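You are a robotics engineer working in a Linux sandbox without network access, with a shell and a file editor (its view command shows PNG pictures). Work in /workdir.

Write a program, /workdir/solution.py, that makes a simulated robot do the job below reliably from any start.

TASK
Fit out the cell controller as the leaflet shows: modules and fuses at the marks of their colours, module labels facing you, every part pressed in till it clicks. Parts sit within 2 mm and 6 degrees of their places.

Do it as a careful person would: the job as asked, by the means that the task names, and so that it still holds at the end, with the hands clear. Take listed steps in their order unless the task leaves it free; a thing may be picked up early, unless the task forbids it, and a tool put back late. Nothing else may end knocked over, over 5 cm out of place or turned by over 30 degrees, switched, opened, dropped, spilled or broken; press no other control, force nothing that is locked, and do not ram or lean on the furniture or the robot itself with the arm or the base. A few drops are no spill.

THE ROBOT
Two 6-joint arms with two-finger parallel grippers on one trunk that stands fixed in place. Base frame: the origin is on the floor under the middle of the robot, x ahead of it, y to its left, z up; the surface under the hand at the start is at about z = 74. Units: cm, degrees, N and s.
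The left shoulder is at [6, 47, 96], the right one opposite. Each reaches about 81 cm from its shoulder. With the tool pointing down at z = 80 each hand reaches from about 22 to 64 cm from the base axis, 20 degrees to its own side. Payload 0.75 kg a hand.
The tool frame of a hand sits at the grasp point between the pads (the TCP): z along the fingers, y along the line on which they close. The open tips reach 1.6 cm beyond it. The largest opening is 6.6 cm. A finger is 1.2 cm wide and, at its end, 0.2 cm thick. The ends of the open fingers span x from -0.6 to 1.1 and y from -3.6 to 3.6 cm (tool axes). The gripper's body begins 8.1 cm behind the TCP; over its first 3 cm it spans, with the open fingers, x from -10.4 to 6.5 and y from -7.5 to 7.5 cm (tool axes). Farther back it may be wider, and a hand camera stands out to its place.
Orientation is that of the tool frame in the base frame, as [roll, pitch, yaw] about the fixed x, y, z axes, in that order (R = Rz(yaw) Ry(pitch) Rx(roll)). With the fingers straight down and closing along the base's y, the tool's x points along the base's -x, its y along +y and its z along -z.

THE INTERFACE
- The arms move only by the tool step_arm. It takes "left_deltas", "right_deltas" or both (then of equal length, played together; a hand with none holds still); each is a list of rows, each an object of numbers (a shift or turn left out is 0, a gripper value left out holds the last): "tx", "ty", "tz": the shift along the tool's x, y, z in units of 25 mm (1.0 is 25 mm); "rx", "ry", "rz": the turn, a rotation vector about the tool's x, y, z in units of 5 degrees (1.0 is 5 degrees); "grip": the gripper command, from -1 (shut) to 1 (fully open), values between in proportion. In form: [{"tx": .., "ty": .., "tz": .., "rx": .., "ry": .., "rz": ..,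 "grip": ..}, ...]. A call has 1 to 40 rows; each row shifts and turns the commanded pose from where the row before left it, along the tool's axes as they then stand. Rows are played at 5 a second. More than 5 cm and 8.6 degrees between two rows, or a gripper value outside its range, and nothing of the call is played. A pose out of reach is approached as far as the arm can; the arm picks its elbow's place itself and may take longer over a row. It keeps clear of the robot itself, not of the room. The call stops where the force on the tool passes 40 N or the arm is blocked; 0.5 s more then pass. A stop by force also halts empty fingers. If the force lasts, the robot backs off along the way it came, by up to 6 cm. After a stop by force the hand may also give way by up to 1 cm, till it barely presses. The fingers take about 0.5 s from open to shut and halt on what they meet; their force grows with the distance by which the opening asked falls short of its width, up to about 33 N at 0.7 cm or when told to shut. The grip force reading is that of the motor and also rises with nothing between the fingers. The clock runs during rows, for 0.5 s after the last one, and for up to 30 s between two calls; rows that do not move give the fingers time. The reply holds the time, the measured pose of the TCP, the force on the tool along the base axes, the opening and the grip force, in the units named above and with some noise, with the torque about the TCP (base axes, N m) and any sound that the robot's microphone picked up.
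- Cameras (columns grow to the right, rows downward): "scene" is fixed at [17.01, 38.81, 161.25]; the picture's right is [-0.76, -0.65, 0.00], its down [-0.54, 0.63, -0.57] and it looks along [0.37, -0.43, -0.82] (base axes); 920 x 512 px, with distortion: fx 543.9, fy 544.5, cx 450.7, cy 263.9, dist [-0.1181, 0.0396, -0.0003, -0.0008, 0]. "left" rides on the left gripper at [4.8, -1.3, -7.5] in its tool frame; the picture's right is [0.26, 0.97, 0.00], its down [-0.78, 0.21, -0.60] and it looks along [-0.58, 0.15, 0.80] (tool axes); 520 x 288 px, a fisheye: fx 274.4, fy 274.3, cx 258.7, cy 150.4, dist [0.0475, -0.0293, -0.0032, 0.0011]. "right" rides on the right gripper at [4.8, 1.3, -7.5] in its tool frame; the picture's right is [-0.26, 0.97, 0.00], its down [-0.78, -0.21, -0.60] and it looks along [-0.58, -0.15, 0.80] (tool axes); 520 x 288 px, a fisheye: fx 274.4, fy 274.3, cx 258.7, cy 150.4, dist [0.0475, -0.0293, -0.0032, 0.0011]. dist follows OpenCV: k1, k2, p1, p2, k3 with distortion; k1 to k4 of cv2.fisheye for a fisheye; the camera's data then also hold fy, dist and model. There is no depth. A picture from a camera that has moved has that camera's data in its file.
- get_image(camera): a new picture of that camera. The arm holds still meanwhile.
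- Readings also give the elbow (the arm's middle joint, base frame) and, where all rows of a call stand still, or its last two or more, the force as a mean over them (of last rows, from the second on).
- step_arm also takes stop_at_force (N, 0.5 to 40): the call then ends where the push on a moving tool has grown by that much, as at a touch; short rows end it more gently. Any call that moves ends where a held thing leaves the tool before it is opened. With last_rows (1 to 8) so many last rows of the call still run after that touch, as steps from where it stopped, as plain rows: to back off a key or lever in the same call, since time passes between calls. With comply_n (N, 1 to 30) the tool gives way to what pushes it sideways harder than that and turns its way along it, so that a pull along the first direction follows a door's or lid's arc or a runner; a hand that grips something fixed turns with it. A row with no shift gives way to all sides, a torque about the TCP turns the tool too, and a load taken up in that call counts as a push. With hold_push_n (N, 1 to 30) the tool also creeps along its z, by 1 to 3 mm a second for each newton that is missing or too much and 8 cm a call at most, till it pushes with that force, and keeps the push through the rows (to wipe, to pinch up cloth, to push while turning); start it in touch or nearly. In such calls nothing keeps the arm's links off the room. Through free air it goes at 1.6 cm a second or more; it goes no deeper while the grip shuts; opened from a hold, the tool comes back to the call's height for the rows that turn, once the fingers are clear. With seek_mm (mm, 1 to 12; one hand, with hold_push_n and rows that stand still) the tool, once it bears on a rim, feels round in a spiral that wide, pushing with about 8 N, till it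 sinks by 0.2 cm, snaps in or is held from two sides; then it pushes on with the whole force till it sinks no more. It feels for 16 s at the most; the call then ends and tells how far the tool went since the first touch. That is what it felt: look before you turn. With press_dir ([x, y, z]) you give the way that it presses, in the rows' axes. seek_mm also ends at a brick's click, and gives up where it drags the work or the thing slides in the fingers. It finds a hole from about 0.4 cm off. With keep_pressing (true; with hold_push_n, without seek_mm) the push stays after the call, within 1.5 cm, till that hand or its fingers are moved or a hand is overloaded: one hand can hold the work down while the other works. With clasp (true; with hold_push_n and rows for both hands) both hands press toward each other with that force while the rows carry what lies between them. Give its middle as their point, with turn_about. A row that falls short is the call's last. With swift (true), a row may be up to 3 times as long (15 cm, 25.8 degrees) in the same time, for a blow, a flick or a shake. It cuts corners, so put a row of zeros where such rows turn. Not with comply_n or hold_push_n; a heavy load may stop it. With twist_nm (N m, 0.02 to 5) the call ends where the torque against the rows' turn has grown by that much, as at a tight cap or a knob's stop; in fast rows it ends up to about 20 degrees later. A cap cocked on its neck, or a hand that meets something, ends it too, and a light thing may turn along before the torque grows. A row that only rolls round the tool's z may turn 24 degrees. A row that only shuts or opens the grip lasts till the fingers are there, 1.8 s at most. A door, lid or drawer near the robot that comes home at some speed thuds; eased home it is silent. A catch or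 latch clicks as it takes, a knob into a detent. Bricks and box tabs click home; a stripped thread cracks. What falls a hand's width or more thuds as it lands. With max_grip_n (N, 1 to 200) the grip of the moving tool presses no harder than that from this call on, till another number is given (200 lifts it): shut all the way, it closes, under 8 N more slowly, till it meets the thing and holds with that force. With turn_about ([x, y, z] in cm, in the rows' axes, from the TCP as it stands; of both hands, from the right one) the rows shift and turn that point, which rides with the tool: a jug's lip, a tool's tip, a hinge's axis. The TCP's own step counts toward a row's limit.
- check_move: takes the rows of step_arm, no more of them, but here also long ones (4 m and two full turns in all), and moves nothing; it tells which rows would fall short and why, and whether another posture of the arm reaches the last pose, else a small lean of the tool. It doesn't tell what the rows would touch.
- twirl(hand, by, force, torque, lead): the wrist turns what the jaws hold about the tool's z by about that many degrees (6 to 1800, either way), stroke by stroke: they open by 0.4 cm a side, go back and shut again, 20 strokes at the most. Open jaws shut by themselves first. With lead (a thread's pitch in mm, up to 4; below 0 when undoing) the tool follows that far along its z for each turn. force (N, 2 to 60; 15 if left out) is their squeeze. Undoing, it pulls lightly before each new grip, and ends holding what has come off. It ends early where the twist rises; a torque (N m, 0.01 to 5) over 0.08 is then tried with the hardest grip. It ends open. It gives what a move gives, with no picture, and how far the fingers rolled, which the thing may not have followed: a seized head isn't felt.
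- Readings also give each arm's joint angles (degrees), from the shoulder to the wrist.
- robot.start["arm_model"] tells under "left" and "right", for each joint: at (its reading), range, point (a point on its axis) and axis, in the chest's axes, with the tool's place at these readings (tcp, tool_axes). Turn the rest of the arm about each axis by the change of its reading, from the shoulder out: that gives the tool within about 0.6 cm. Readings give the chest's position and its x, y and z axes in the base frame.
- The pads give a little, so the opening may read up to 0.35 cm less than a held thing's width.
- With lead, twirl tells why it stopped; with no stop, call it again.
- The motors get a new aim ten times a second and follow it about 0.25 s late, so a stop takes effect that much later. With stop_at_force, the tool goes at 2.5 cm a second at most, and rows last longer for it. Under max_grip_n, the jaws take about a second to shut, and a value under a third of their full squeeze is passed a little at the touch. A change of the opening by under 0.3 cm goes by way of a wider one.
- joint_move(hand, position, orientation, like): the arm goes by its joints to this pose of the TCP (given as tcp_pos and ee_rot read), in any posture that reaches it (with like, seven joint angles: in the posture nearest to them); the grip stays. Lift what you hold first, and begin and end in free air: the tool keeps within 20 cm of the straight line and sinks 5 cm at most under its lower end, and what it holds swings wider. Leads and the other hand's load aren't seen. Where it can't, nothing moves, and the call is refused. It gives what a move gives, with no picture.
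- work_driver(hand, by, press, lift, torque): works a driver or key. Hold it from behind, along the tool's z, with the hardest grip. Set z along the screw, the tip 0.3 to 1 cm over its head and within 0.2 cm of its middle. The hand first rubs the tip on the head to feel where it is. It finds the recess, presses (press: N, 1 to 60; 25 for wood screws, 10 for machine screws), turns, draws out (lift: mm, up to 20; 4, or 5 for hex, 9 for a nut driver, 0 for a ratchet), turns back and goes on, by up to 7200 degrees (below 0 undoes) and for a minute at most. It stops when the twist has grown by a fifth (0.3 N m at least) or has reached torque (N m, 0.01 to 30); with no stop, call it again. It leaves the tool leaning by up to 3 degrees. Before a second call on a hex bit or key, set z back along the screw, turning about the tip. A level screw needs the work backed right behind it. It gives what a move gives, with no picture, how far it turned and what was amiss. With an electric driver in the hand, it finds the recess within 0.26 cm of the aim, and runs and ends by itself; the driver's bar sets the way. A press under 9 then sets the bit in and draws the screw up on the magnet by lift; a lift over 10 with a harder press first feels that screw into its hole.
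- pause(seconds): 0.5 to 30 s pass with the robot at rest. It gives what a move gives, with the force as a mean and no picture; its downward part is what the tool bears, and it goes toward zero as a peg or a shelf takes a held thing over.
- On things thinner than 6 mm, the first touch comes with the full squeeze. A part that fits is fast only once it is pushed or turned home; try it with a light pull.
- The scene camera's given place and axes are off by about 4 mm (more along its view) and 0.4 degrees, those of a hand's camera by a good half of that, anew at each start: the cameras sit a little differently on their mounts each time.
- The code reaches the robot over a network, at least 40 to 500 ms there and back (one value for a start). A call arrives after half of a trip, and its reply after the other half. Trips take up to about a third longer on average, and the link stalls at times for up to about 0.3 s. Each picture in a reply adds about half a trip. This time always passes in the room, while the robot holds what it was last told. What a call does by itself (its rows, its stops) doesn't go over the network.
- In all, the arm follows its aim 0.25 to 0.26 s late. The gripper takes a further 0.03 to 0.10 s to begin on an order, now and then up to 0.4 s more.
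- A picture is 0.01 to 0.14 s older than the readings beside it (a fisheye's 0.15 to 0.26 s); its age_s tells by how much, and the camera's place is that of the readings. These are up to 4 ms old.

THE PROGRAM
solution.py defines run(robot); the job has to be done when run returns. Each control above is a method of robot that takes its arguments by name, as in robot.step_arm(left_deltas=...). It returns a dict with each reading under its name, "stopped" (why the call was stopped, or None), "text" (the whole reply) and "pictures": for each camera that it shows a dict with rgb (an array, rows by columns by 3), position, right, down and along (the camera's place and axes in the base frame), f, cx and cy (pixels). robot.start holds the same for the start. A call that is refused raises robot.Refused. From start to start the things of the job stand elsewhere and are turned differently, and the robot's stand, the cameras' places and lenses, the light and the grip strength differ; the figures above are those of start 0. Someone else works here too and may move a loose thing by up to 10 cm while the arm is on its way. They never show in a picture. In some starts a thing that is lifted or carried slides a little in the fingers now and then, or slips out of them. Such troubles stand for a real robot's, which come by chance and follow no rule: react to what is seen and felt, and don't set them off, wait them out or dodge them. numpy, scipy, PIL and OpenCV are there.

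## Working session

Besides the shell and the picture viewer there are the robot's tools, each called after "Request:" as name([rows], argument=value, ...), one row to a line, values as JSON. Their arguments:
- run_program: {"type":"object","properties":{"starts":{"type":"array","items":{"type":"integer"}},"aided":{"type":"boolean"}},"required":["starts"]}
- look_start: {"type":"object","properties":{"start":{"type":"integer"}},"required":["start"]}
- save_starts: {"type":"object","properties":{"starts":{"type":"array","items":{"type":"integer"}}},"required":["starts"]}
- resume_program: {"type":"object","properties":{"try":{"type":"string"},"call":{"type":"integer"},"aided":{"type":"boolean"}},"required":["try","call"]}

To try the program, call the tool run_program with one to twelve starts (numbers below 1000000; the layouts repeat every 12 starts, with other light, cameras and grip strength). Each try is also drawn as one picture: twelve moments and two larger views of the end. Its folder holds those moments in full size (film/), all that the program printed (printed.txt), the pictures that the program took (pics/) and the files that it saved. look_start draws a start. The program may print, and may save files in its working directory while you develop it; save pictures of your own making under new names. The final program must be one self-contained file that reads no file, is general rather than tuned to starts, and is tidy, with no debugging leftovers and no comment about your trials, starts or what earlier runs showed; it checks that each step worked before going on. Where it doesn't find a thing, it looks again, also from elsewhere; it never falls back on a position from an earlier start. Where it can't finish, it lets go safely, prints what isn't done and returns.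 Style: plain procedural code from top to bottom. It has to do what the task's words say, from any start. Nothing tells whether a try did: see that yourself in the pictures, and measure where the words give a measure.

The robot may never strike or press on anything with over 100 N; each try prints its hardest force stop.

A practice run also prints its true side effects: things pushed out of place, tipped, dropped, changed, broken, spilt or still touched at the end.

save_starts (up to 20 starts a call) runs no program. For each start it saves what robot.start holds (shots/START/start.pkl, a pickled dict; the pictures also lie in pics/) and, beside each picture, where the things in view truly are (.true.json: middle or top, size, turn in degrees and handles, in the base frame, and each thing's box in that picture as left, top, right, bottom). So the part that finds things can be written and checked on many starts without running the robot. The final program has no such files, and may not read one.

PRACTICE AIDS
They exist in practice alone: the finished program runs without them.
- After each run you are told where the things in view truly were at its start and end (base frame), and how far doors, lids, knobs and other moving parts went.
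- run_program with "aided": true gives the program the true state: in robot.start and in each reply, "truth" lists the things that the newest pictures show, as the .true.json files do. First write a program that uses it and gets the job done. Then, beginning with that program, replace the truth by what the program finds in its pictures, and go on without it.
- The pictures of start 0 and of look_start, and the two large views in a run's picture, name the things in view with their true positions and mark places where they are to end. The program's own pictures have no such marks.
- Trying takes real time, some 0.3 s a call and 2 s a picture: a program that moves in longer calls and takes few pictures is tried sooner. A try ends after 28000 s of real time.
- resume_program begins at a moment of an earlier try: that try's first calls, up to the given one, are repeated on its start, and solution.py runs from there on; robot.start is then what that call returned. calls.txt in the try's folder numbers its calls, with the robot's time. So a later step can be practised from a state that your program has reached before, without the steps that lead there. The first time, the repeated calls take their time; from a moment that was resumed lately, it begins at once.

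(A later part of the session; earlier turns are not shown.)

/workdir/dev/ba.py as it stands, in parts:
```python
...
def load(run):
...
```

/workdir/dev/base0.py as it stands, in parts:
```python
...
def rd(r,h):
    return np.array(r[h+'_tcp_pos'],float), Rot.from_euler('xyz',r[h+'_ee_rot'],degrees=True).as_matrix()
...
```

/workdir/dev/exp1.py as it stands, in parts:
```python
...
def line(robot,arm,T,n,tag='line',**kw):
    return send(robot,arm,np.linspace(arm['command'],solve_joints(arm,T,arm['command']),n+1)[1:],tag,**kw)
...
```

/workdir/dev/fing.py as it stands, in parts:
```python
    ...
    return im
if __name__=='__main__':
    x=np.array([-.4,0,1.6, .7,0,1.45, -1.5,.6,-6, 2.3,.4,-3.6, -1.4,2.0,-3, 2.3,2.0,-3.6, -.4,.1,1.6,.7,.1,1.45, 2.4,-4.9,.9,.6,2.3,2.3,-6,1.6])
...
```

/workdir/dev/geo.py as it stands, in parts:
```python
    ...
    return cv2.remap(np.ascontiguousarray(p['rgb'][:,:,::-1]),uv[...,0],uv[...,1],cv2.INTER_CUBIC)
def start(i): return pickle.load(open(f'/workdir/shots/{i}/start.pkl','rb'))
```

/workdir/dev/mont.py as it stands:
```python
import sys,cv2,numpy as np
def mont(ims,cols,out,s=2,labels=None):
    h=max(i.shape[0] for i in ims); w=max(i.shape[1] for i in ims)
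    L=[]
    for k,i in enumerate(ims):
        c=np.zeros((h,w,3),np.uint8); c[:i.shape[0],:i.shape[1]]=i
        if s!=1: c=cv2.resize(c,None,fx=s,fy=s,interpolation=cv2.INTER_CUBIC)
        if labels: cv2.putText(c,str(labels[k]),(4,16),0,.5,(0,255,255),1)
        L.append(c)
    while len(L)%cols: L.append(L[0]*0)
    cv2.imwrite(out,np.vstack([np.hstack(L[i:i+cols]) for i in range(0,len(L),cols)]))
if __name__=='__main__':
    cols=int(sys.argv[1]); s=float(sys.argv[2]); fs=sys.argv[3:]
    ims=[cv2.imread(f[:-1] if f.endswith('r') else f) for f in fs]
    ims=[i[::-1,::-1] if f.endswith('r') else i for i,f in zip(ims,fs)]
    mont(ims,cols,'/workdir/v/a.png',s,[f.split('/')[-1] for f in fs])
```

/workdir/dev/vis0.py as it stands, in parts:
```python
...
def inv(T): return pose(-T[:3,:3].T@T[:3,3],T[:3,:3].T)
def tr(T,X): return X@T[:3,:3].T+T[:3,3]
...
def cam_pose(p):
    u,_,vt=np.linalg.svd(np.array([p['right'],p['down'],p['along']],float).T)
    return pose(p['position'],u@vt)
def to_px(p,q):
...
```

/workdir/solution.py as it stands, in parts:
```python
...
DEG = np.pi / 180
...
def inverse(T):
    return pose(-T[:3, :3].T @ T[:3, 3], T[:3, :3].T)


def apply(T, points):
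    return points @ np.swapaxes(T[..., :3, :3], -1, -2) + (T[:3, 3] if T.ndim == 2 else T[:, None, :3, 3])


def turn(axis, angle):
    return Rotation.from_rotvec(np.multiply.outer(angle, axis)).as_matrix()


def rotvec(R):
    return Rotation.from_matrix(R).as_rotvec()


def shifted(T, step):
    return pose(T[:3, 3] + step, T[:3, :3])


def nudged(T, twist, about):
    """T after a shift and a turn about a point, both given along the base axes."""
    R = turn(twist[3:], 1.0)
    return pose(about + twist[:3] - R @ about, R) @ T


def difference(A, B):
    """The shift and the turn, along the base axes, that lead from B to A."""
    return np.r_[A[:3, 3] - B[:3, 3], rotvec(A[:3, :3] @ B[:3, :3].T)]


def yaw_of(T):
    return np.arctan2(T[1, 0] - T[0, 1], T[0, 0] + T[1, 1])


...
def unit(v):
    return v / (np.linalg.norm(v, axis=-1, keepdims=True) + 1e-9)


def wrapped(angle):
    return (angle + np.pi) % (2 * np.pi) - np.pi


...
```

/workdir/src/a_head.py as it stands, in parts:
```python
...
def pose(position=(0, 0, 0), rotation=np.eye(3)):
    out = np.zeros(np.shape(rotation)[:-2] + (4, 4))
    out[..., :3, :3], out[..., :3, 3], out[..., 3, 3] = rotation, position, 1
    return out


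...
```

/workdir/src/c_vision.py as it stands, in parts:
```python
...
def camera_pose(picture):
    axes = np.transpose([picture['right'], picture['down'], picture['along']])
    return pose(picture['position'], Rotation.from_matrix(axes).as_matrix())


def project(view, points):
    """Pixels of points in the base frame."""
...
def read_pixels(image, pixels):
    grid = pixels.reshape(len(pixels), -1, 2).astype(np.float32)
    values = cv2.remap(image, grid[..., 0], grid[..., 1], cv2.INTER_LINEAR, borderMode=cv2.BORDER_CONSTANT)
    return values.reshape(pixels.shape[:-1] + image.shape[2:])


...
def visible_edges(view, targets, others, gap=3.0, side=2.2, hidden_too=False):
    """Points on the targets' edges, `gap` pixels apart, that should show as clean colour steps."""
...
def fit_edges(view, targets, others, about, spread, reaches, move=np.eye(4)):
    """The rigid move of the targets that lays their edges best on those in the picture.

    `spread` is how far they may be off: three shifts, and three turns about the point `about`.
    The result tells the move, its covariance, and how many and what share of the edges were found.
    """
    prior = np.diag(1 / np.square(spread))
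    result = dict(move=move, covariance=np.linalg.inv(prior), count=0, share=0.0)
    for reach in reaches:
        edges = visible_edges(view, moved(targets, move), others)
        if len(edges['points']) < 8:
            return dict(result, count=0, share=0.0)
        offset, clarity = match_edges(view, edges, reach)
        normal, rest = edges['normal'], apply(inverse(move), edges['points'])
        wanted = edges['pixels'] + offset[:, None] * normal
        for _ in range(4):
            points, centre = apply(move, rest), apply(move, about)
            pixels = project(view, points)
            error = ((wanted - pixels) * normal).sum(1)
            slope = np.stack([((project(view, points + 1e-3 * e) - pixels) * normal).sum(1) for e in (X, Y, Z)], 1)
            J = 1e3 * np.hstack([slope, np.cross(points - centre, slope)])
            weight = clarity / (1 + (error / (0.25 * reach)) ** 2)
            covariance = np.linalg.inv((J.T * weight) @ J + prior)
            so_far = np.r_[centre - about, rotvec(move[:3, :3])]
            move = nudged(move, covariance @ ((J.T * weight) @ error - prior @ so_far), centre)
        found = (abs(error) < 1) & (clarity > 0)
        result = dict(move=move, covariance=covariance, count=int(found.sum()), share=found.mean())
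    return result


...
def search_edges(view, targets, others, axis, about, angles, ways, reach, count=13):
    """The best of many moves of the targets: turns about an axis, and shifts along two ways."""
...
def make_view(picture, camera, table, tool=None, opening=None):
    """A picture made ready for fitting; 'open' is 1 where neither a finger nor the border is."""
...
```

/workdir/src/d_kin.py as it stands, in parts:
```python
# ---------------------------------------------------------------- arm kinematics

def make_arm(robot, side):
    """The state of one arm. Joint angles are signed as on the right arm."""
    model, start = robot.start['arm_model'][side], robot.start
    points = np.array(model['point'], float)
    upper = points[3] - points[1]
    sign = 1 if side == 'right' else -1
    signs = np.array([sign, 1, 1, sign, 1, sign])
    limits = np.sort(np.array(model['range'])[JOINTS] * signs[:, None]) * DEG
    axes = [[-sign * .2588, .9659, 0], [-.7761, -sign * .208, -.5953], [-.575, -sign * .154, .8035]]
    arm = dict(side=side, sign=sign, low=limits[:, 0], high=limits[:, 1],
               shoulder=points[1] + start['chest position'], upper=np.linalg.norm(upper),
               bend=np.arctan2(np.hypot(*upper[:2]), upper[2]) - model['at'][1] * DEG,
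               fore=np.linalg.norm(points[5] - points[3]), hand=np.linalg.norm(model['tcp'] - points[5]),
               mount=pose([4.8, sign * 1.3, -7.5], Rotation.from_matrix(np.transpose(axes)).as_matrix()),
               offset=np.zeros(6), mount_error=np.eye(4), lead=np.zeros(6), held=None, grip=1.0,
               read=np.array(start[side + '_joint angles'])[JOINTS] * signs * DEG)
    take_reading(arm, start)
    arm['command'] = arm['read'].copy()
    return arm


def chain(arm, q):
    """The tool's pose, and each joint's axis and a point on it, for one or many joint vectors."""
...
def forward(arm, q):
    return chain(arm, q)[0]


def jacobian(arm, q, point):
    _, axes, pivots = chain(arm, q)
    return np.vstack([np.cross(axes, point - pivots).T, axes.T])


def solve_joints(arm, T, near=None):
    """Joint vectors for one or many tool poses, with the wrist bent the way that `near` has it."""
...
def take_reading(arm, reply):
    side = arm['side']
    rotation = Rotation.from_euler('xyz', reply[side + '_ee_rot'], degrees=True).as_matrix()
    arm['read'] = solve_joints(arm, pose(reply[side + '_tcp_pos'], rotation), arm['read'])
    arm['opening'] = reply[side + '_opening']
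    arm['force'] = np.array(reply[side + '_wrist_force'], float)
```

```bash
cd /workdir/dev; python3 - <<'E'
import pickle,numpy as np
from ba import *
from base0 import rd
np.set_printoptions(linewidth=220,suppress=True,precision=3)
for run in('004_start0','004_start5','004_start9','005_start3'):
    V,L=load(run)
    for h in('left','right'):
        M=np.array([inv(pose(*rd(v['rd'],h)))@v['C'] for v in V if v['cam']==h])
        if len(M): print(run,h,M[:,:3,3].mean(0),M[:,:3,3].std(0),M[:,:3,:3].mean(0).T.ravel(),np.degrees(M[:,0,2].std()))
E
```

```text
004_start0 left [ 4.721 -1.256 -7.37 ] [0.035 0.022 0.012] [ 0.257  0.966  0.001 -0.776  0.207 -0.596 -0.577  0.153  0.803] 0.026248659501222467
004_start0 right [ 4.714  1.326 -7.419] [0.033 0.014 0.02 ] [-0.255  0.967  0.001 -0.776 -0.204 -0.597 -0.577 -0.153  0.803] 0.028224491811005382
004_start5 left [ 4.632 -1.27  -7.425] [0.023 0.016 0.029] [ 0.255  0.967 -0.001 -0.776  0.204 -0.597 -0.577  0.153  0.802] 0.02144617883498298
004_start5 right [ 4.686  1.19  -7.431] [0.02  0.015 0.019] [-0.257  0.967 -0.001 -0.775 -0.207 -0.597 -0.577 -0.152  0.802] 0.02194759396834687
004_start9 left [ 4.645 -1.269 -7.428] [0.023 0.021 0.024] [ 0.255  0.967 -0.    -0.777  0.205 -0.596 -0.576  0.152  0.803] 0.027136002122838697
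004_start9 right [ 4.691  1.2   -7.438] [0.023 0.014 0.02 ] [-0.257  0.966  0.    -0.776 -0.206 -0.596 -0.576 -0.153  0.803] 0.021612282302231767
005_start3 left [ 4.87  -1.219 -7.399] [0.035 0.023 0.039] [ 0.255  0.967  0.001 -0.776  0.205 -0.597 -0.577  0.152  0.802] 0.03532545717108264
005_start3 right [ 4.82   1.206 -7.399] [0.034 0.034 0.02 ] [-0.256  0.967  0.001 -0.775 -0.205 -0.597 -0.577 -0.153  0.802] 0.06023144266681034
```

```bash
cd /workdir/dev; python3 - <<'E'
import pickle,numpy as np
from ba import *
from base0 import rd
np.set_printoptions(linewidth=220,suppress=True,precision=3)
for run in('004_start0','004_start5','004_start9','005_start3'):
    V,L=load(run)
    for h in('left','right'):
        W=[(rd(v['rd'],h),v['C']) for v in V if v['cam']==h]
        if not W: continue
        W.append((rd(L[0],h),cam_pose(L[0]['pictures'][h])))
        A=np.vstack([np.hstack([R,np.eye(3)]) for (p,R),C in W]);b=np.concatenate([C[:3,3]-p for (p,R),C in W])
        x=np.linalg.lstsq(A,b,rcond=None)[0];r=(b-A@x).reshape(-1,3);print(run,h,x,r.std(0),r[-1])
E
```

```text
004_start0 left [ 4.771 -1.25  -7.506  0.056  0.002 -0.14 ] [0.015 0.015 0.017] [-0.002  0.017 -0.037]
004_start0 right [ 4.773  1.259 -7.515  0.024 -0.069 -0.113] [0.015 0.012 0.012] [-0.005  0.001  0.013]
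004_start5 left [ 4.763 -1.264 -7.508 -0.047  0.008 -0.152] [0.014 0.012 0.014] [-0.007  0.001 -0.01 ]
004_start5 right [ 4.754  1.265 -7.492 -0.011  0.076 -0.091] [0.014 0.015 0.016] [-0.008  0.011  0.003]
004_start9 left [ 4.762 -1.261 -7.492 -0.049  0.009 -0.129] [0.013 0.013 0.013] [ 0.005 -0.008 -0.003]
004_start9 right [ 4.766  1.263 -7.493 -0.021  0.064 -0.092] [0.017 0.012 0.019] [-0.006 -0.003 -0.018]
005_start3 left [ 4.799 -1.3   -7.434  0.075  0.057 -0.08 ] [0.013 0.023 0.018] [-0.001  0.021  0.004]
005_start3 right [ 4.801  1.239 -7.512  0.074 -0.021 -0.098] [0.018 0.027 0.022] [-0.01  -0.003 -0.021]
```

```bash
cd /workdir/dev; python3 - <<'E'
import pickle,numpy as np,cv2
from vis0 import *
from mont import mont
ims=[]
for i in range(12):
    p=pickle.load(open(f'../shots/{i}/start.pkl','rb'))['pictures']['scene'];C=cam_pose(p)
    xs=np.arange(90,0,-.33);ys=np.arange(60,-60,-.33);G=np.stack(np.broadcast_arrays(xs[:,None],ys[None],74.),-1)
    u=to_px(p,tr(inv(C),G)).astype('f4');im=cv2.remap(np.ascontiguousarray(p['rgb'][...,::-1]),u[...,0],u[...,1],1)
    for x in(10,20,30): cv2.line(im,(0,int((90-x)/.33)),(400,int((90-x)/.33)),(255,0,255),1)
    ims.append(im);print(i,p['position'],end=';')
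mont(ims,4,'../v/a.png',1,list(range(12)))
E
```

```text
0 [ 17.01  38.81 161.25];1 [  8.8  -72.69 144.27];2 [  18.7  -102.26  161.56];3 [ 30.26  52.86 154.32];4 [ 32.67 -64.49 155.27];5 [ 27.28  94.32 164.26];6 [ -5.64 -67.56 168.51];7 [  6.43  31.58 157.61];8 [  22.94 -108.9   156.42];9 [ 16.73  63.75 136.79];10 [ 14.2  -75.24 138.32];11 [ 26.31  67.21 133.93];
```

View /workdir/v/a.png

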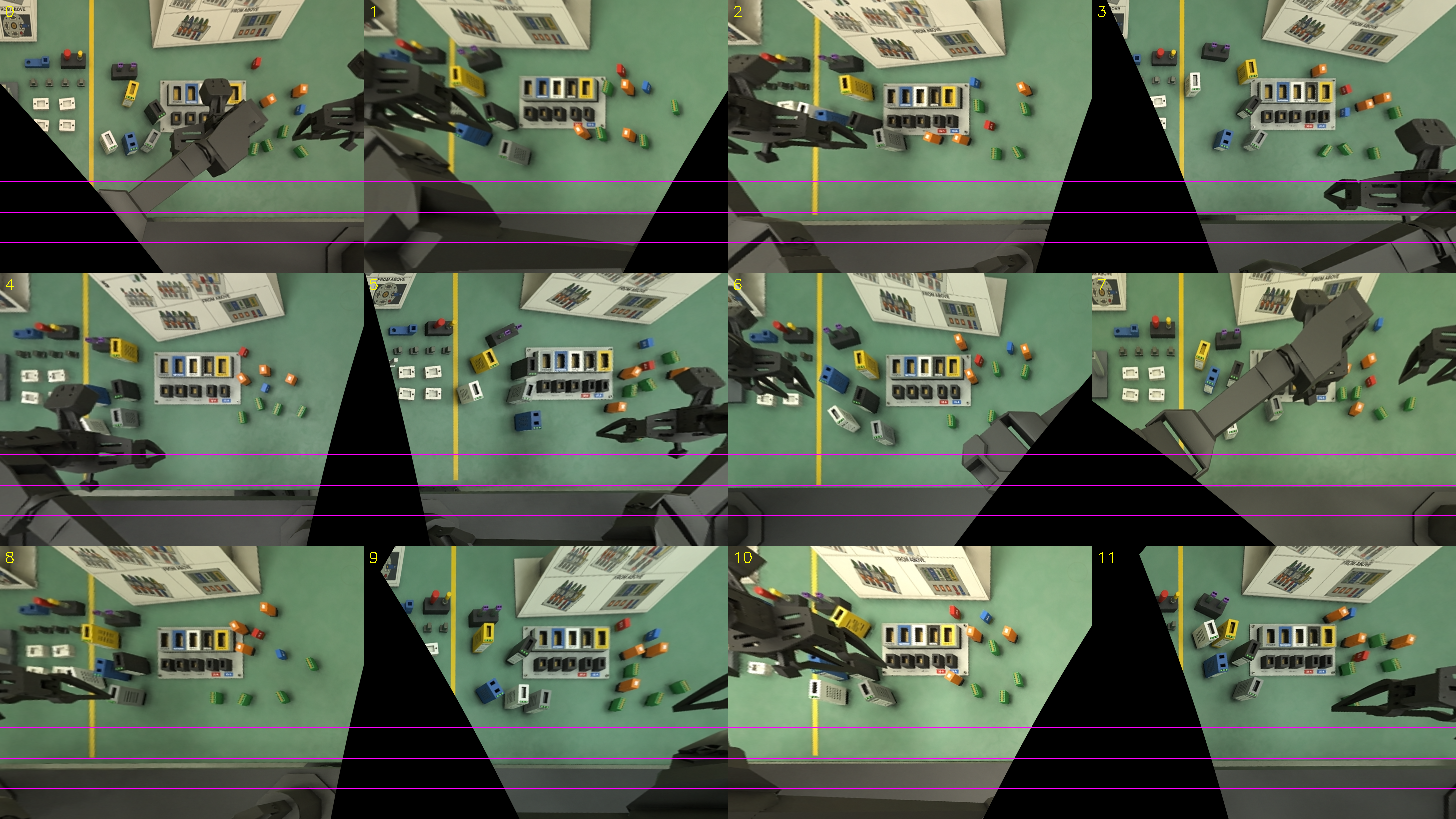

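```bash
cd /workdir/src; python3 - <<'E'
s=open('d_kin.py').read()
s=s.replace('''# ---------------------------------------------------------------- arm kinematics

''','''# ---------------------------------------------------------------- arm kinematics

JOINTS = [0, 1, 3, 4, 5, 6]
STIFFNESS = np.array([120, 330, 280, 45, 85, 20])       # N m for a radian
SAG = np.array([0, 1.4, 0.5, 0, 0, 0]) * DEG            # how far the joints rest beyond their aim
PLAY = np.array([0.27, 0.85, 0.1, 0.1, 0.1, 0.1]) * DEG  # how far they trail it either way


''')
s=s.replace("[[-sign * .2588, .9659, 0], [-.7761, -sign * .208, -.5953], [-.575, -sign * .154, .8035]]","[[-sign * .256, .9667, 0], [-.776, -sign * .2055, -.5965], [-.5766, -sign * .1528, .8026]]")
s=s.replace("pose([4.8, sign * 1.3, -7.5]","pose([4.765, sign * 1.26, -7.5]")
s=s.replace("""offset=np.zeros(6), mount_error=np.eye(4), lead=np.zeros(6), held=None, grip=1.0,
               read=np.array(start[side + '_joint angles'])[JOINTS] * signs * DEG)
""","""offset=np.zeros(6), mount_error=np.zeros(6), heading=np.ones(6), held=None, grip=1.0,
               read=np.array(start[side + '_joint angles'])[JOINTS] * signs * DEG, signs=signs)
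    arm['bias'] = (camera_pose(start['pictures'][side]) @ inverse(arm['mount']))[:3, 3] - start[side + '_tcp_pos']
""")
s=s.replace("pose(reply[side + '_tcp_pos'], rotation)","pose(reply[side + '_tcp_pos'] + arm['bias'], rotation)")
s+='''def joints_of(arm):
    """Where the joints truly are: the readings plus the offsets that the calibration found."""
    return arm['read'] + arm['offset']


def tool_of(arm):
    return forward(arm, joints_of(arm))


def mount_of(arm):
    return arm['mount'] @ pose(arm['mount_error'][:3], turn(arm['mount_error'][3:], 1.0))


def leaning(pitch, heading=0.0, camera_on_top=True):
    """The tool's axes with the fingers leaning from straight down toward `heading`, closing level."""
    roll = turn(Z, np.pi if camera_on_top else 0.0)
    return turn(Z, heading) @ turn(Y, np.pi - pitch) @ roll


def joint_room(arm, q):
    """How far joint vectors stay inside the joints' ranges and short of a straight elbow or wrist."""
    read = q - arm['offset']
    return np.minimum(np.minimum(read - arm['low'], arm['high'] - read).min(-1),
                      np.minimum(read[..., 2] - arm['bend'] - 6 * DEG, read[..., 4] - 8 * DEG))


def joints_for(arm, T):
    q = solve_joints(arm, T)
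    return wrapped(q - arm['offset']) + arm['offset']


# ---------------------------------------------------------------- keeping clear of things

def grid_points(*axes):
    return np.stack(np.meshgrid(*axes, indexing='ij'), -1).reshape(-1, len(axes))


def finger_points():
    rows = []
    for z in (1.55, 1.1, 0.6, 0, -0.6, -1.3, -2, -2.8, -3.6):
        t = (1.6 - z) / 5.2
        rows.append(grid_points(np.linspace(-0.4 - 1.2 * t, 1.05 + 1.3 * t, 4), [0.4 * t, 0.25 + 2 * t], [z]))
    return np.vstack(rows + [grid_points([-2.8, -1, 1, 2.8], [0.5, 2.5], [-4.8, -6, -7.5])])


FINGER = [np.array([(0.13, 0, 1.4), (0.91, 0, 1.45), (-0.23, 0.1, 1.0), (0.93, 0.37, 1.1), (-2.84, 0.98, -6.8),
                    (2.33, 0.4, -3.9), (-1.37, 2, -3.3), (2.13, 2.42, -4.3)]),
          np.array([(2 + 0.88 * np.cos(a), y, -5.25 + 0.88 * np.sin(a))
                    for a in np.arange(10) * np.pi / 5 for y in (0.52, 2.44)]),
          grid_points([-1.5, 2.3], [0.52, 2.44], [-8.1, -6])]
FINGER_POINTS = finger_points()
BODY_POINTS = np.vstack([grid_points([-2, 2], np.linspace(-7, 7, 9), [-8.6, -10.6]),
                         grid_points([3.5, 6], [-2.5, 0, 2.5], [-7.5, -10.6]),
                         [(x, y, z) for x, z in ((-4, -11), (-6, -10.8), (-7.8, -10.4), (-9.5, -10), (-10.3, -11.6),
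                                                 (-8, -13.5)) for y in (-2, -0.7, 0.7, 2)]])
BODY_RADIUS, LINK_RADIUS = 0.6, 4.5


def box_points(kind, spacing=0.6):
    """Points on a part's surface, in its own frame."""
    size = np.array(SIZE[kind])
    points = grid_points(*(np.linspace(-0.5, 0.5, int(s / spacing) + 2) for s in size))
    return (points[abs(points).max(1) > 0.49] + [0, 0, 0.5]) * size


def distance_to(things, points):
    """Each point's distance from the nearest of the things; negative inside one."""
    nearest = np.full(points.shape[:-1], np.inf)
    for thing in things:
        local = apply(inverse(thing['pose']), points)
        for solid in thing.get('solids', SHAPES[thing['kind']]['solids']):
            out = np.maximum(solid[:3] - local, local - solid[3:])
            nearest = np.minimum(nearest, np.linalg.norm(np.maximum(out, 0), axis=-1) + np.minimum(out.max(-1), 0))
    return nearest


def clearance(cell, arm, q, opening, ignore=(), load=None):
    """The least gap between the arm (and a load in its fingers) and the room, over joint vectors."""
    tool, _, pivots = chain(arm, np.atleast_2d(q))
    fingers = np.vstack([(FINGER_POINTS + [0, opening / 2, 0]) * [1, side, 1] for side in (-1, 1)])
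    groups = [(apply(tool, fingers), 0.0), (apply(tool, BODY_POINTS), BODY_RADIUS),
              (apply(tool, np.outer([-14, -17, -20], Z)), LINK_RADIUS),
              (pivots[:, 2:3] + (pivots[:, 3:4] - pivots[:, 2:3]) * np.linspace(0, 1, 6)[:, None], LINK_RADIUS)]
    if load is not None:
        groups.append((apply(tool @ load['in_hand'], box_points(load['kind'], 1.5)), 0.0))
    points = np.concatenate([p for p, _ in groups], 1)
    radius = np.concatenate([np.full(p.shape[1], r) for p, r in groups])
    things = [t for t in cell['things'] + cell['zones'] if not any(t is other for other in (*ignore, load))]
    return (np.minimum(distance_to(things, points), points[..., 2] - cell['table']) - radius).min()


'''
open('d_kin.py','w').write(s)
E
cat > e_motion.py <<'E'
# ---------------------------------------------------------------- moving

def play(cell, arm, commands, **options):
    """Sends joint commands as rows, and gives the last reply."""
    poses = forward(arm, np.array([arm['command'], *commands]))
    rows = []
    for before, after in zip(poses, poses[1:]):
        step = inverse(before) @ after
        values = np.r_[step[:3, 3] / 2.5, rotvec(step[:3, :3]) / (5 * DEG), arm['grip']]
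        rows.append(dict(zip(('tx', 'ty', 'tz', 'rx', 'ry', 'rz', 'grip'), values.tolist())))
    for first in range(0, len(rows), 40):
        reply = cell['robot'].step_arm(**{arm['side'] + '_deltas': rows[first:first + 40]}, **options)
        arm['command'] = arm['read'] = np.array(commands[:first + 40][-1])
        take_reading(arm, reply)
        if reply['stopped'] or 'commanded pose is now' in reply['text']:
            arm['command'] = arm['read'].copy()
            break
    return reply


def glide(cell, arm, path, pace=3.5, **options):
    """Follows joint waypoints, at `pace` cm a row at the most, starting and ending gently."""
    path = np.vstack([joints_of(arm), path])
    commands = [arm['command']]
    for before, after in zip(path, path[1:]):
        arm['heading'] = np.where(abs(after - before) > 0.1 * DEG, np.sign(after - before), arm['heading'])
        lead = PLAY * arm['heading'] - SAG - arm['offset']
        commands += list(np.linspace(before, after, 2 + int(abs(after - before).max() / (3 * DEG))) + lead)
    poses = forward(arm, np.array(commands))
    shift = np.linalg.norm(np.diff(poses[:, :3, 3], axis=0), axis=1)
    swing = np.linalg.norm(rotvec(poses[1:, :3, :3] @ np.swapaxes(poses[:-1, :3, :3], 1, 2)), axis=1)
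    joint = abs(np.diff(commands, axis=0)).max(1)
    way = np.r_[0, np.cumsum(np.max([shift / pace, swing / (8 * DEG), joint / (10 * DEG)], 0))]
    count = int(way[-1]) + 4
    speed = np.minimum(np.minimum(np.arange(1, count + 1), np.arange(count, 0, -1)) / 3, 1)
    stations = np.cumsum(speed) / speed.sum() * way[-1]
    commands = np.array([np.interp(stations, way, column) for column in np.transpose(commands)]).T
    reply = play(cell, arm, commands, **options)
    if reply['stopped'] and 'left the' not in reply['stopped']:
        raise RuntimeError('the %s arm was stopped: %s' % (arm['side'], reply['stopped']))
    return reply


def straight(arm, start, goal, spacing=1.0):
    """Joint waypoints that take the tool in a straight line from the joints `start` to a pose."""
    here = forward(arm, start)
    twist = difference(goal, here)
    count = 1 + int(max(np.linalg.norm(twist[:3]) / spacing, np.linalg.norm(twist[3:]) / (4 * DEG)))
    poses = np.array([nudged(here, twist * (i + 1) / count, here[:3, 3]) for i in range(count)])
    path = solve_joints(arm, poses, start)
    straightest = arm['offset'][2] + arm['bend'] + 8 * DEG
    short = np.maximum(straightest - path[:, 2], 0)
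    path[:, 1:3] += np.outer(short, [-0.5, 1])
    return np.clip(path, arm['low'] + arm['offset'] + 2 * DEG, arm['high'] + arm['offset'] - 2 * DEG)


def travel(cell, arm, goal):
    """Goes to the joints `goal` over everything that is known: up, across and down."""
    start, load = joints_of(arm), arm['held']
    ends = [forward(arm, q) for q in (start, goal)]
    opening = max(arm['opening'], 3.3 * (arm['grip'] + 1))
    for height in cell['table'] + np.arange(2, 40, 1.5):
        up, down = (straight(arm, q, shifted(T, max(0, height - T[2, 3]) * Z), 2.0)
                    for q, T in zip((start, goal), ends))
        across = np.linspace(up[-1], down[-1], 3 + int(abs(up[-1] - down[-1]).max() / (4 * DEG)))
        if clearance(cell, arm, across[1:-1], opening, load=load) > 2.0:
            return glide(cell, arm, np.vstack([up, across, down[::-1], goal]))
    raise RuntimeError('no free way for the %s arm' % arm['side'])


def correct(cell, arm, goal, gain=1.0):
    """One step of the joint commands toward a tool pose, taking up the play of joints that turn back."""
    error = solve_joints(arm, goal, joints_of(arm)) - joints_of(arm)
    heading = np.where(abs(error) > 0.25 * PLAY, np.sign(error), arm['heading'])
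    command = arm['command'] + gain * error + 0.85 * PLAY * (heading - arm['heading'])
    arm['heading'] = heading
    count = 2 + int(abs(command - arm['command']).max() / DEG)
    return play(cell, arm, np.linspace(arm['command'], command, count + 1)[1:])


def settle(cell, arm, goal, sideways, upright, tries=5):
    """Corrects until the tool is within these distances of a pose. Tells whether it got there."""
    for attempt in range(tries + 1):
        miss = difference(goal, tool_of(arm))
        if np.hypot(*miss[:2]) < sideways and abs(miss[2]) < upright and np.linalg.norm(miss[3:]) < 1.2 * DEG:
            return True
        if attempt < tries:
            correct(cell, arm, goal)
    return False


def set_opening(cell, arm, opening, rows=3, **options):
    arm['grip'] = float(np.clip(opening / 3.3 - 1, -1, 1))
    return play(cell, arm, [arm['command']] * rows, **options)


def anchor(cell, arm):
    """Gives the arm an aim that is known exactly: the place where it stands, a little higher."""
    q = arm['read'] - SAG - 2 * PLAY * [0, 1, 0, 0, 0, 0]
    T = forward(arm, q)
    angles = Rotation.from_matrix(T[:3, :3]).as_euler('xyz', degrees=True)
    reply = cell['robot'].joint_move(hand=arm['side'], position=T[:3, 3].tolist(), orientation=angles.tolist(),
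                                     like=np.insert(q * arm['signs'] / DEG, 2, 0).tolist())
    arm['command'] = q
    take_reading(arm, reply)


def park(cell, arm):
    """Draws the arm back to its own side, keeping the roll of the hand."""
    goal = np.array([-arm['sign'] * 5, -10, 105, 0, 70, 0]) * DEG
    goal[5] = np.clip(joints_of(arm)[5], -150 * DEG, 150 * DEG)
    if cell['out'] is arm:
        travel(cell, arm, goal)
        cell['out'] = None


def bring_out(cell, arm):
    """Only one arm at a time is over the work."""
    if cell['out'] is not None and cell['out'] is not arm:
        park(cell, cell['out'])
    cell['out'] = arm


# ---------------------------------------------------------------- looking

def look(cell, arm=None):
    """A view from an arm's camera, or from the scene camera."""
    name = arm['side'] if arm else 'scene'
    picture = cell['robot'].get_image(camera=name)['pictures'][name]
    if arm is None:
        return make_view(picture, camera_pose(picture), cell['table'])
    told = camera_pose(picture) @ inverse(arm['mount'])
    arm['bias'] += 0.2 * np.clip(told[:3, 3] - forward(arm, arm['read'])[:3, 3], -0.03, 0.03)
    arm['read'] = solve_joints(arm, told, arm['read'])
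    tool = tool_of(arm)
    return make_view(picture, tool @ mount_of(arm), cell['table'], tool, arm['opening'])


def viewpoint(arm, target, distance, rotation):
    """The tool pose that shows a point just above the fingertips in the picture."""
    camera = pose(rotation=rotation) @ arm['mount']
    return pose(target - distance * camera[:3, :3] @ unit(np.array([0, -0.15, 1])) - camera[:3, 3], rotation)


def can_stand_at(cell, arm, q, gap=2.0):
    return joint_room(arm, q) > 6 * DEG and clearance(cell, arm, q, 6.6, load=arm['held']) > gap


def look_at(cell, arm, target, distance, pitches=(35, 45, 25, 55), headings=(0, -20, 20, -40, 40, -60, 60)):
    """Brings the camera over a point and looks. Gives None where the arm cannot get there."""
    for pitch in pitches:
        for heading in headings:
            q = joints_for(arm, viewpoint(arm, target, distance, leaning(pitch * DEG, -arm['sign'] * heading * DEG)))
            if can_stand_at(cell, arm, q) and q[5] * arm['sign'] < 0:
                bring_out(cell, arm)
                arm['grip'] = 1.0
                travel(cell, arm, q)
                return look(cell, arm)
    return None


def from_above(view, image, height, scale):
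    """An image of a view, laid out on a level plane: rows along x, columns along y."""
    xs, ys = (np.arange(low, high, 1 / scale) for low, high in BENCH)
    points = np.stack(np.broadcast_arrays(xs[:, None], ys, view['table'] + height), -1)
    return read_pixels(image, project(view, points)), points


# ---------------------------------------------------------------- the backplane and the calibration

BENCH = ((20, 84), (-62, 44))


def find_plate(view):
    """The backplane's rough pose, from a match of its top view."""
    scale, half = 2, 34
    picture, points = from_above(view, view['image'], 1.5, scale)
    shape, best = SHAPES['plate'], (0.0, None)
    cells = (grid_points(*[np.arange(-half, half + 1)] * 2) / scale) @ np.eye(2, 3)
    for yaw in np.arange(-40, 41, 4) * DEG:
        local = cells @ turn(Z, yaw)
        inside = ((local[:, None, :2] >= shape['low'][:, :2]) & (local[:, None, :2] < shape['high'][:, :2])).all(2)
        top = (inside * shape['high'][:, 2]).argmax(1)
        pattern = np.where(inside.any(1)[:, None], shape['colour'][top], PAINT['mat']).astype('f4')
        score = cv2.matchTemplate(picture, pattern.reshape(2 * half + 1, -1, 3), cv2.TM_CCOEFF_NORMED)
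        row, column = np.unravel_index(score.argmax(), score.shape)
        if score.max() > best[0]:
            best = score.max(), pose(points[row + half, column + half] - 1.5 * Z, turn(Z, yaw))
    plate = dict(kind='plate', pose=best[1])
    about = plate['pose'][:3, 3]
    move = search_edges(view, [plate], [], Z, about, np.arange(-4, 5, 2) * DEG, (X, Y), 1.5)[1]
    fit = fit_edges(view, [plate], [], about, [2, 2, 2, 3 * DEG, 3 * DEG, 5 * DEG], (6, 4, 3, 2), move)
    found = fit['move'] @ plate['pose']
    if fit['share'] > 0.5 and fit['count'] > 100:
        return pose([*found[:2, 3], view['table']], turn(Z, yaw_of(found)))
    return None


def sight_plate(cell, arm, view):
    """Measures the camera's pose against the backplane and adds it to the calibration."""
    plate, camera = cell['plate'], view['camera']
    others = [t for t in cell['things'] if t is not plate]
    known = sum(s['arm'] is arm for s in cell['sightings'])
    about = plate['pose'][:3, 3]
    reach = np.linalg.norm(about - camera[:3, 3]) * (0.18 if known < 2 else 0.07)
    rolls = np.arange(-6, 7, 3) * DEG if known < 2 else [0.0]
    move = search_edges(view, [plate], others, camera[:3, 2], about, rolls, camera[:3, :2].T, reach, 25)[1]
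    fit = fit_edges(view, [plate], others, about, [3, 3, 3] + [6 * DEG] * 3, (10, 7, 5, 3, 2, 2), move)
    if fit['share'] < 0.55 or fit['count'] < 250:
        return False
    lever = np.eye(6)
    lever[:3, 3:] = np.cross(np.eye(3), camera[:3, 3] - about).T
    covariance = 2 * lever @ fit['covariance'] @ lever.T + np.diag(np.square([0.03] * 3 + [0.07 * DEG] * 3))
    cell['sightings'].append(dict(arm=arm, read=arm['read'].copy(), weight=np.linalg.inv(covariance),
                                  camera=inverse(fit['move'] @ plate['pose']) @ camera))
    adjust_calibration(cell)
    return True


def adjust_calibration(cell):
    """The joint offsets, camera mounts and backplane pose that explain all sightings best."""
    arms, plate = cell['arms'], cell['plate']
    spread = np.r_[np.array([1, 1, 1, 3, 3, 3]) * DEG, [0.25] * 3, [0.25 * DEG] * 3]
    prior = 1 / np.r_[spread, spread, 3, 3, 1, 3 * DEG] ** 2
    for _ in range(4):
        state = np.r_[[v for arm in arms for v in (*arm['offset'], *arm['mount_error'])], 0, 0, 0, 0]
        normal, pull = np.diag(prior), -prior * state
        for sighting in cell['sightings']:
            arm = sighting['arm']
            q = sighting['read'] + arm['offset']
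            expected, seen = forward(arm, q) @ mount_of(arm), plate['pose'] @ sighting['camera']
            J, first = np.zeros((6, 28)), 0 if arm is arms[0] else 12
            J[:, first:first + 6] = jacobian(arm, q, expected[:3, 3])
            J[:, first + 6:first + 12] = np.kron(np.eye(2), expected[:3, :3])
            J[:3, 24:27], J[:, 27] = -np.eye(3), -np.r_[np.cross(Z, seen[:3, 3] - plate['pose'][:3, 3]), Z]
            error = difference(seen, expected)
            sighting['misfit'] = error @ sighting['weight'] @ error
            weighted = J.T @ sighting['weight'] / (1 + sighting['misfit'] / 40 * sighting.get('settled', 0))
            normal, pull = normal + weighted @ J, pull + weighted @ error
            sighting['settled'] = 1
        step = np.linalg.solve(normal, pull)
        for arm, part in zip(arms, step[:24].reshape(2, 2, 6)):
            arm['offset'], arm['mount_error'] = arm['offset'] + part[0], arm['mount_error'] + part[1]
        plate['pose'] = nudged(plate['pose'], np.r_[step[24:27], 0, 0, step[27]], plate['pose'][:3, 3])
    cell['table'] = plate['pose'][2, 3]


def calibrate(cell, arm):
    """Looks at the backplane from many sides, to learn how the arm's readings are off."""
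    bring_out(cell, arm)
    for pitch, heading, on_top, distance, aside in (
            (0, 20, False, 34, 0), (10, 50, False, 28, 3), (-5, -10, False, 30, -4), (35, 0, True, 30, 0),
            (20, -20, True, 26, -5), (50, 15, True, 27, 0), (45, -25, True, 24, -3), (60, 0, True, 24, 2),
            (45, 0, True, 21, 4), (30, 0, True, 21, -3)):
        rotation = leaning(pitch * DEG, arm['sign'] * heading * DEG, on_top)
        for nearer in (0, 3, 6, 9):
            target = apply(cell['plate']['pose'], np.array([-nearer, arm['sign'] * (aside - nearer), 1.0]))
            q = joints_for(arm, viewpoint(arm, target, distance, rotation))
            if can_stand_at(cell, arm, q) and forward(arm, q)[2, 3] > cell['table'] + 11:
                travel(cell, arm, q)
                sight_plate(cell, arm, look(cell, arm))
                break
    if sum(s['arm'] is arm and s['misfit'] < 60 for s in cell['sightings']) < 4:
        raise RuntimeError('the %s arm could not be calibrated' % arm['side'])


def open_cell(robot):
    """Parks both arms, finds the backplane and calibrates."""
    table = 74.0
    stand = dict(kind='plate', pose=np.eye(4), solids=np.array([[-30, -35, 0, 19.5, 35, table + 10]]))
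    unknown = dict(kind='plate', pose=np.eye(4), solids=np.array([[25, -90, 0, 90, 90, table + 7]]))
    cell = dict(robot=robot, table=table, things=[], zones=[stand, unknown], sightings=[], out=None,
                arms=[make_arm(robot, side) for side in ('left', 'right')])
    for arm in cell['arms']:
        anchor(cell, arm)
        cell['out'] = arm
        park(cell, arm)
    found = find_plate(look(cell))
    for arm in cell['arms']:
        for x, y in ((50, 0), (45, -15 * arm['sign'])):
            view = look_at(cell, arm, np.array([x, y, table]), 36) if found is None else None
            found = find_plate(view) if view else found
    if found is None:
        raise RuntimeError('the backplane was not found')
    cell['plate'] = dict(kind='plate', pose=found)
    cell['things'].append(cell['plate'])
    cell['zones'].append(dict(kind='plate', pose=found, solids=np.array([[12, -25, 0, 40, 14, 35]])))
    return cell


E
cat > /workdir/dev/dbg.py <<'E'
import pickle,time,sys
np.set_printoptions(linewidth=200,suppress=True,precision=2)
OUT=[None]
def P(*a):
    if OUT[0] is None: OUT[0]=open('out.txt','a')
    print(*a,file=OUT[0],flush=True)
VIEWS=[]
def overlay(view,targets,others=(),s=2):
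    im=cv2.resize(np.ascontiguousarray(view['rgb'][:,:,::-1]),None,fx=s,fy=s,interpolation=cv2.INTER_CUBIC)
    if len(targets):
        for u in visible_edges(view,list(targets),list(others),side=0.4)['pixels']: cv2.circle(im,tuple(np.rint((u+.5)*s-.5).astype(int)),1 if s>2 else 0,(255,0,255),-1)
    return im
def slim(view): return {k:v for k,v in view.items() if isinstance(k,str) and k not in('image','open','labels')}
def dump(cell,name):
    pickle.dump({k:v for k,v in cell.items() if k!='robot'},open(name,'wb'))
def wrap(name,after):
    f=globals()[name]
    def g(*a,**k):
        t=time.process_time();r=f(*a,**k);after(r,time.process_time()-t,*a,**k);return r
    globals()[name]=g
NCALL=[0];LAST={}
class Spy:
    def __init__(s,r,n=0): s.r=r;s.start=r.start;s.Refused=r.Refused;NCALL[0]=n
    def __getattr__(s,k):
        def f(**kw):
            r=getattr(s.r,k)(**kw);NCALL[0]+=1
            if r.get('truth'): LAST['truth']=r['truth']
            if 'time_s' in r: LAST['t']=r['time_s']
            extra=[l for l in r['text'].split('\n') if l and not l.startswith(('time_s','left_','right_','chest','left joints','right joints'))]
            if extra and k!='get_image': P('  #',NCALL[0],k,' | '.join(extra)[:400])
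            return r
        return f
E
cat > /workdir/dev/exp2.py <<'E'
wrap('sight_plate',lambda r,t,cell,arm,view:(VIEWS.append((arm['side'],arm['read'].copy(),arm['opening'],slim(view))),P('sight',NCALL[0],LAST['t'],arm['side'],r,round(t,1),arm['offset']/DEG,arm['mount_error'][:3],cell['plate']['pose'][:3,3],round(yaw_of(cell['plate']['pose'])/DEG,2),np.array([s['misfit'] for s in cell['sightings']]).round(0)[-3:],'e',(arm['command']-arm['read'])/DEG,arm['heading'])))
wrap('find_plate',lambda r,t,v:P('plate',None if r is None else r[:3,3],t))
def run(robot):
    cell=open_cell(Spy(robot))
    try:
      for arm in cell['arms'][::-1]:
        calibrate(cell,arm)
        s=arm['sign']
        for x,y in ((45,-20),(62,-22),(60,-38),(43,-37),(40,-5)) if s>0 else ((44,8),(60,14),(66,22),(50,22),(40,24)):
            v=look_at(cell,arm,np.array([x,y,76.]),27)
            if v: VIEWS.append((arm['side'],arm['read'].copy(),arm['opening'],slim(v)))
            P('look',x,y,v is not None,NCALL[0],LAST['t'])
      park(cell,arm);VIEWS.append(('scene',None,None,slim(look(cell))))
      P([round(s['misfit']) for s in cell['sightings']])
    finally: dump(cell,'cell.pkl');pickle.dump(VIEWS,open('views.pkl','wb'))
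E
cat > /workdir/mk.sh <<'E'
#!/bin/bash
cd /workdir; if [ -n "$1" ]; then cat src/*.py dev/dbg.py dev/$1.py > solution.py; else cat src/*.py > solution.py; fi
(cat src/*.py dev/dbg.py) > dev/lib.py; python3 -m py_compile solution.py
E
chmod +x /workdir/mk.sh; /workdir/mk.sh exp2; cd ../dev; cat > fake.py <<'E'
# kinematic stand-in for dry runs
from lib import *
import lib
class Fake:
    class Refused(Exception): pass
    def __init__(s,i):
        s.start=pickle.load(open(f'/workdir/shots/{i}/start.pkl','rb'));s.T={h:pose(s.start[h+'_tcp_pos'],Rotation.from_euler('xyz',s.start[h+'_ee_rot'],degrees=True).as_matrix()) for h in('left','right')};s.rows=0
    def reply(s):
        r=dict(s.start)
        for h,T in s.T.items(): r[h+'_tcp_pos']=T[:3,3].tolist();r[h+'_ee_rot']=Rotation.from_matrix(T[:3,:3]).as_euler('xyz',degrees=True)
        return r
    def joint_move(s,hand,position,orientation,like): return s.reply()
    def step_arm(s,**k):
        for h in s.T:
            for d in k.get(h+'_deltas',[]):
                t=np.array([d[a] for a in('tx','ty','tz')])*2.5;w=np.array([d[a] for a in('rx','ry','rz')])*5;s.rows+=1
                assert np.linalg.norm(t)<5 and np.linalg.norm(w)<8.6,(t,w)
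                s.T[h]=s.T[h]@pose(t,turn(w,DEG))
        return s.reply()
    def get_image(s,camera):
        p=dict(s.start['pictures'][camera])
        if camera!='scene':
            C=s.T[camera]@make_arm(s,camera)['mount'];p.update(position=C[:3,3],right=C[:3,0],down=C[:3,1],along=C[:3,2])
        return dict(pictures={camera:p},text='')
if __name__=='__main__':
    for i in range(12):
        t=time.time();p=Fake(i).start['pictures']['scene'];r=find_plate(make_view(p,camera_pose(p),74.));print(i,None if r is None else (r[:3,3],round(yaw_of(r)/DEG,1)),round(time.time()-t,1))
    f=Fake(5);cell=open_cell(f)
    lib.sight_plate=lambda c,a,v:print(a['side'],tool_of(a)[:3,3],joints_of(a)/DEG,f.rows)
    for a in cell['arms']:
        try: calibrate(cell,a)
        except RuntimeError as e: print(e)
E
python3 fake.py
```

```text
0 (array([54.64, -6.46, 74.  ]), np.float64(-0.1)) 0.7
1 (array([55.67, -6.18, 74.  ]), np.float64(-0.3)) 0.6
2 (array([53.81, -5.96, 74.  ]), np.float64(0.2)) 0.6
3 (array([55.62, -5.99, 74.  ]), np.float64(-0.0)) 0.7
4 (array([55.06, -5.7 , 74.  ]), np.float64(0.0)) 0.6
5 (array([56.46, -5.95, 74.  ]), np.float64(0.2)) 0.6
6 (array([54.3 , -6.33, 74.  ]), np.float64(-0.0)) 0.7
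7 None 0.7
8 (array([54.83, -6.09, 74.  ]), np.float64(0.2)) 0.6
9 (array([54.42, -5.54, 74.  ]), np.float64(-0.2)) 0.8
10 (array([55.36, -5.96, 74.  ]), np.float64(0.0)) 0.6
11 (array([55.66, -5.59, 74.  ]), np.float64(0.3)) 0.7
left [36.19  3.87 95.31] [-54.93  39.13  51.36  -0.2   92.06 -34.56] 50
left [44.93  1.42 88.02] [-49.53  52.2   41.38   0.11  78.76   0.3 ] 58
left [40.89  3.69 93.98] [-49.64  50.66  32.77  -4.25  99.91 -60.63] 70
left [49.66 -0.75 94.82] [-55.95  54.39  30.58  29.14  76.06 122.27] 98
left [51.15  7.64 91.11] [-47.22  51.93  37.94  18.83  83.57 111.53] 105
left [49.28 -2.14 90.3 ] [-57.62  44.42  64.9   49.88  42.12 108.11] 115
left [44.42  2.44 86.47] [-62.94  55.64  48.35  45.11  80.2   83.35] 124
left [47.13 -6.1  84.27] [-65.66  65.25  41.06  62.48  61.66  89.77] 132
left [45.93 -2.04 83.37] [-62.14  55.    55.43  47.07  57.88  96.49] 139
left [51.98  2.   84.21] [-51.39  59.11  39.59  25.4   66.36 121.68] 146
the left arm could not be calibrated
right [45.13 -6.9  95.03] [ 45.58  52.33  27.41   0.31 102.81  25.25] 186
right [ 47.91 -10.28  89.69] [40.66 38.34 64.06  1.67 68.58 -9.63] 195
right [46.8  -9.81 92.23] [40.93 51.7  34.24  3.96 99.73 51.84] 207
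right [52.64 -8.23 94.68] [  47.64   37.43   62.2   -29.08   59.36 -122.55] 236
right [ 57.   -13.74  89.26] [  38.65   54.62   36.1   -17.36   81.58 -119.95] 243
right [49.27 -9.79 90.37] [ 49.17  26.98  96.56 -64.61  27.81 -94.54] 254
right [50.38 -8.34 86.37] [ 54.47  50.28  58.81 -46.51  70.65 -85.42] 263
right [47.2  -5.52 86.17] [ 59.74  40.81  86.73 -78.7   48.62 -65.54] 272
right [51.75 -3.91 83.29] [ 53.57  50.39  64.57 -48.37  48.77 -99.02] 280
right [ 55.12 -10.67  86.07] [  42.87   44.58   64.31  -25.59   52.05 -124.51] 287
the right arm could not be calibrated
```

Request:
run_program(starts=[7,2], aided=true)

```text
start 7: the program ran to its end; ended at 113 s after 68 calls; force stops 0; side effects: none; picture: runs/008_start7/film.png
truly, at the start (base frame, cm): power module middle [43.2, 1.5, 77.0], turned -77.0 degrees; terminal plug middle [48.8, -21.3, 75.3], turned -84.0 degrees; network module middle [52.1, 21.0, 77.0], turned -111.0 degrees; input module middle [37.4, 15.4, 77.0], turned -76.0 degrees; terminal plug middle [49.1, -25.9, 75.3], turned -99.0 degrees; drive module middle [53.8, 13.7, 77.0], turned -109.0 degrees; terminal plug middle [42.6, -33.9, 75.3], turned -58.0 degrees; safety module middle [59.9, 24.0, 77.0], turned -110.0 degrees; terminal plug middle [45.5, -43.3, 75.3], turned -103.0 degrees; fibre transceiver middle [66.1, 17.3, 77.0], turned -86.0 degrees; fibre transceiver middle [66.5, 13.4, 77.0], turned -86.0 degrees; relay middle [43.6, -25.3, 76.0], turned -111.0 degrees; relay middle [55.9, -21.3, 76.0], turned -107.0 degrees; relay middle [58.9, -29.2, 76.0], turned -74.0 degrees; plug-in fuse middle [52.9, -30.6, 75.3], turned -70.0 degrees; plug-in fuse middle [71.2, -33.0, 75.3], turned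 -101.0 degrees
truly, at the end (base frame, cm): power module middle [43.2, 1.5, 77.0], turned -77.0 degrees; terminal plug middle [48.8, -21.3, 75.3], turned -84.0 degrees; network module middle [52.1, 21.0, 77.0], turned -111.0 degrees; input module middle [37.4, 15.4, 77.0], turned -76.0 degrees; terminal plug middle [49.1, -25.9, 75.3], turned -99.0 degrees; drive module middle [53.8, 13.7, 77.0], turned -109.0 degrees; terminal plug middle [42.6, -33.9, 75.3], turned -58.0 degrees; safety module middle [59.9, 24.0, 77.0], turned -110.0 degrees; terminal plug middle [45.5, -43.3, 75.3], turned -103.0 degrees; fibre transceiver middle [66.1, 17.3, 77.0], turned -86.0 degrees; fibre transceiver middle [66.5, 13.4, 77.0], turned -86.0 degrees; relay middle [43.6, -25.3, 76.0], turned -111.0 degrees; relay middle [55.9, -21.3, 76.0], turned -107.0 degrees; relay middle [58.9, -29.2, 76.0], turned -74.0 degrees; plug-in fuse middle [52.9, -30.6, 75.3], turned -70.0 degrees; plug-in fuse middle [71.2, -33.0, 75.3], turned -101.0 degrees

start 2: the program ran to its end; ended at 125 s after 71 calls; force stops 0; side effects: none; picture: runs/008_start2/film.png
truly, at the start (base frame, cm): power module middle [44.3, 2.0, 77.0], turned -78.0 degrees; terminal plug middle [55.8, -24.3, 75.3], turned -87.0 degrees; network module middle [50.1, 19.7, 77.0], turned -85.0 degrees; input module middle [52.4, 25.6, 77.0], turned -103.0 degrees; terminal plug middle [40.4, -29.9, 75.3], turned -92.0 degrees; drive module middle [49.6, 10.0, 77.0], turned -113.0 degrees; terminal plug middle [54.8, -39.3, 75.3], turned -75.0 degrees; safety module middle [60.8, 12.5, 77.0], turned -83.0 degrees; terminal plug middle [40.7, -37.0, 75.3], turned -61.0 degrees; fibre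 transceiver middle [69.7, 21.1, 77.0], turned -86.0 degrees; fibre transceiver middle [70.0, 17.1, 77.0], turned -86.0 degrees; relay middle [45.3, -10.5, 76.0], turned -112.0 degrees; relay middle [44.9, -19.6, 76.0], turned -110.0 degrees; relay middle [61.0, -39.6, 76.0], turned -69.0 degrees; plug-in fuse middle [49.5, -27.8, 75.3], turned -105.0 degrees; plug-in fuse middle [63.4, -23.0, 75.3], turned -99.0 degrees
truly, at the end (base frame, cm): power module middle [44.3, 2.0, 77.0], turned -78.0 degrees; terminal plug middle [55.8, -24.3, 75.3], turned -87.0 degrees; network module middle [50.1, 19.7, 77.0], turned -85.0 degrees; input module middle [52.4, 25.6, 77.0], turned -103.0 degrees; terminal plug middle [40.4, -29.9, 75.3], turned -92.0 degrees; drive module middle [49.6, 10.0, 77.0], turned -113.0 degrees; terminal plug middle [54.8, -39.3, 75.3], turned -75.0 degrees; safety module middle [60.8, 12.5, 77.0], turned -83.0 degrees; terminal plug middle [40.7, -37.0, 75.3], turned -61.0 degrees; fibre transceiver middle [69.7, 21.1, 77.0], turned -86.0 degrees; fibre transceiver middle [70.0, 17.1, 77.0], turned -86.0 degrees; relay middle [45.3, -10.5, 76.0], turned -112.0 degrees; relay middle [44.9, -19.6, 76.0], turned -110.0 degrees; relay middle [61.0, -39.6, 76.0], turned -69.0 degrees; plug-in fuse middle [49.5, -27.8, 75.3], turned -105.0 degrees; plug-in fuse middle [63.4, -23.0, 75.3], turned -99.0 degrees
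```

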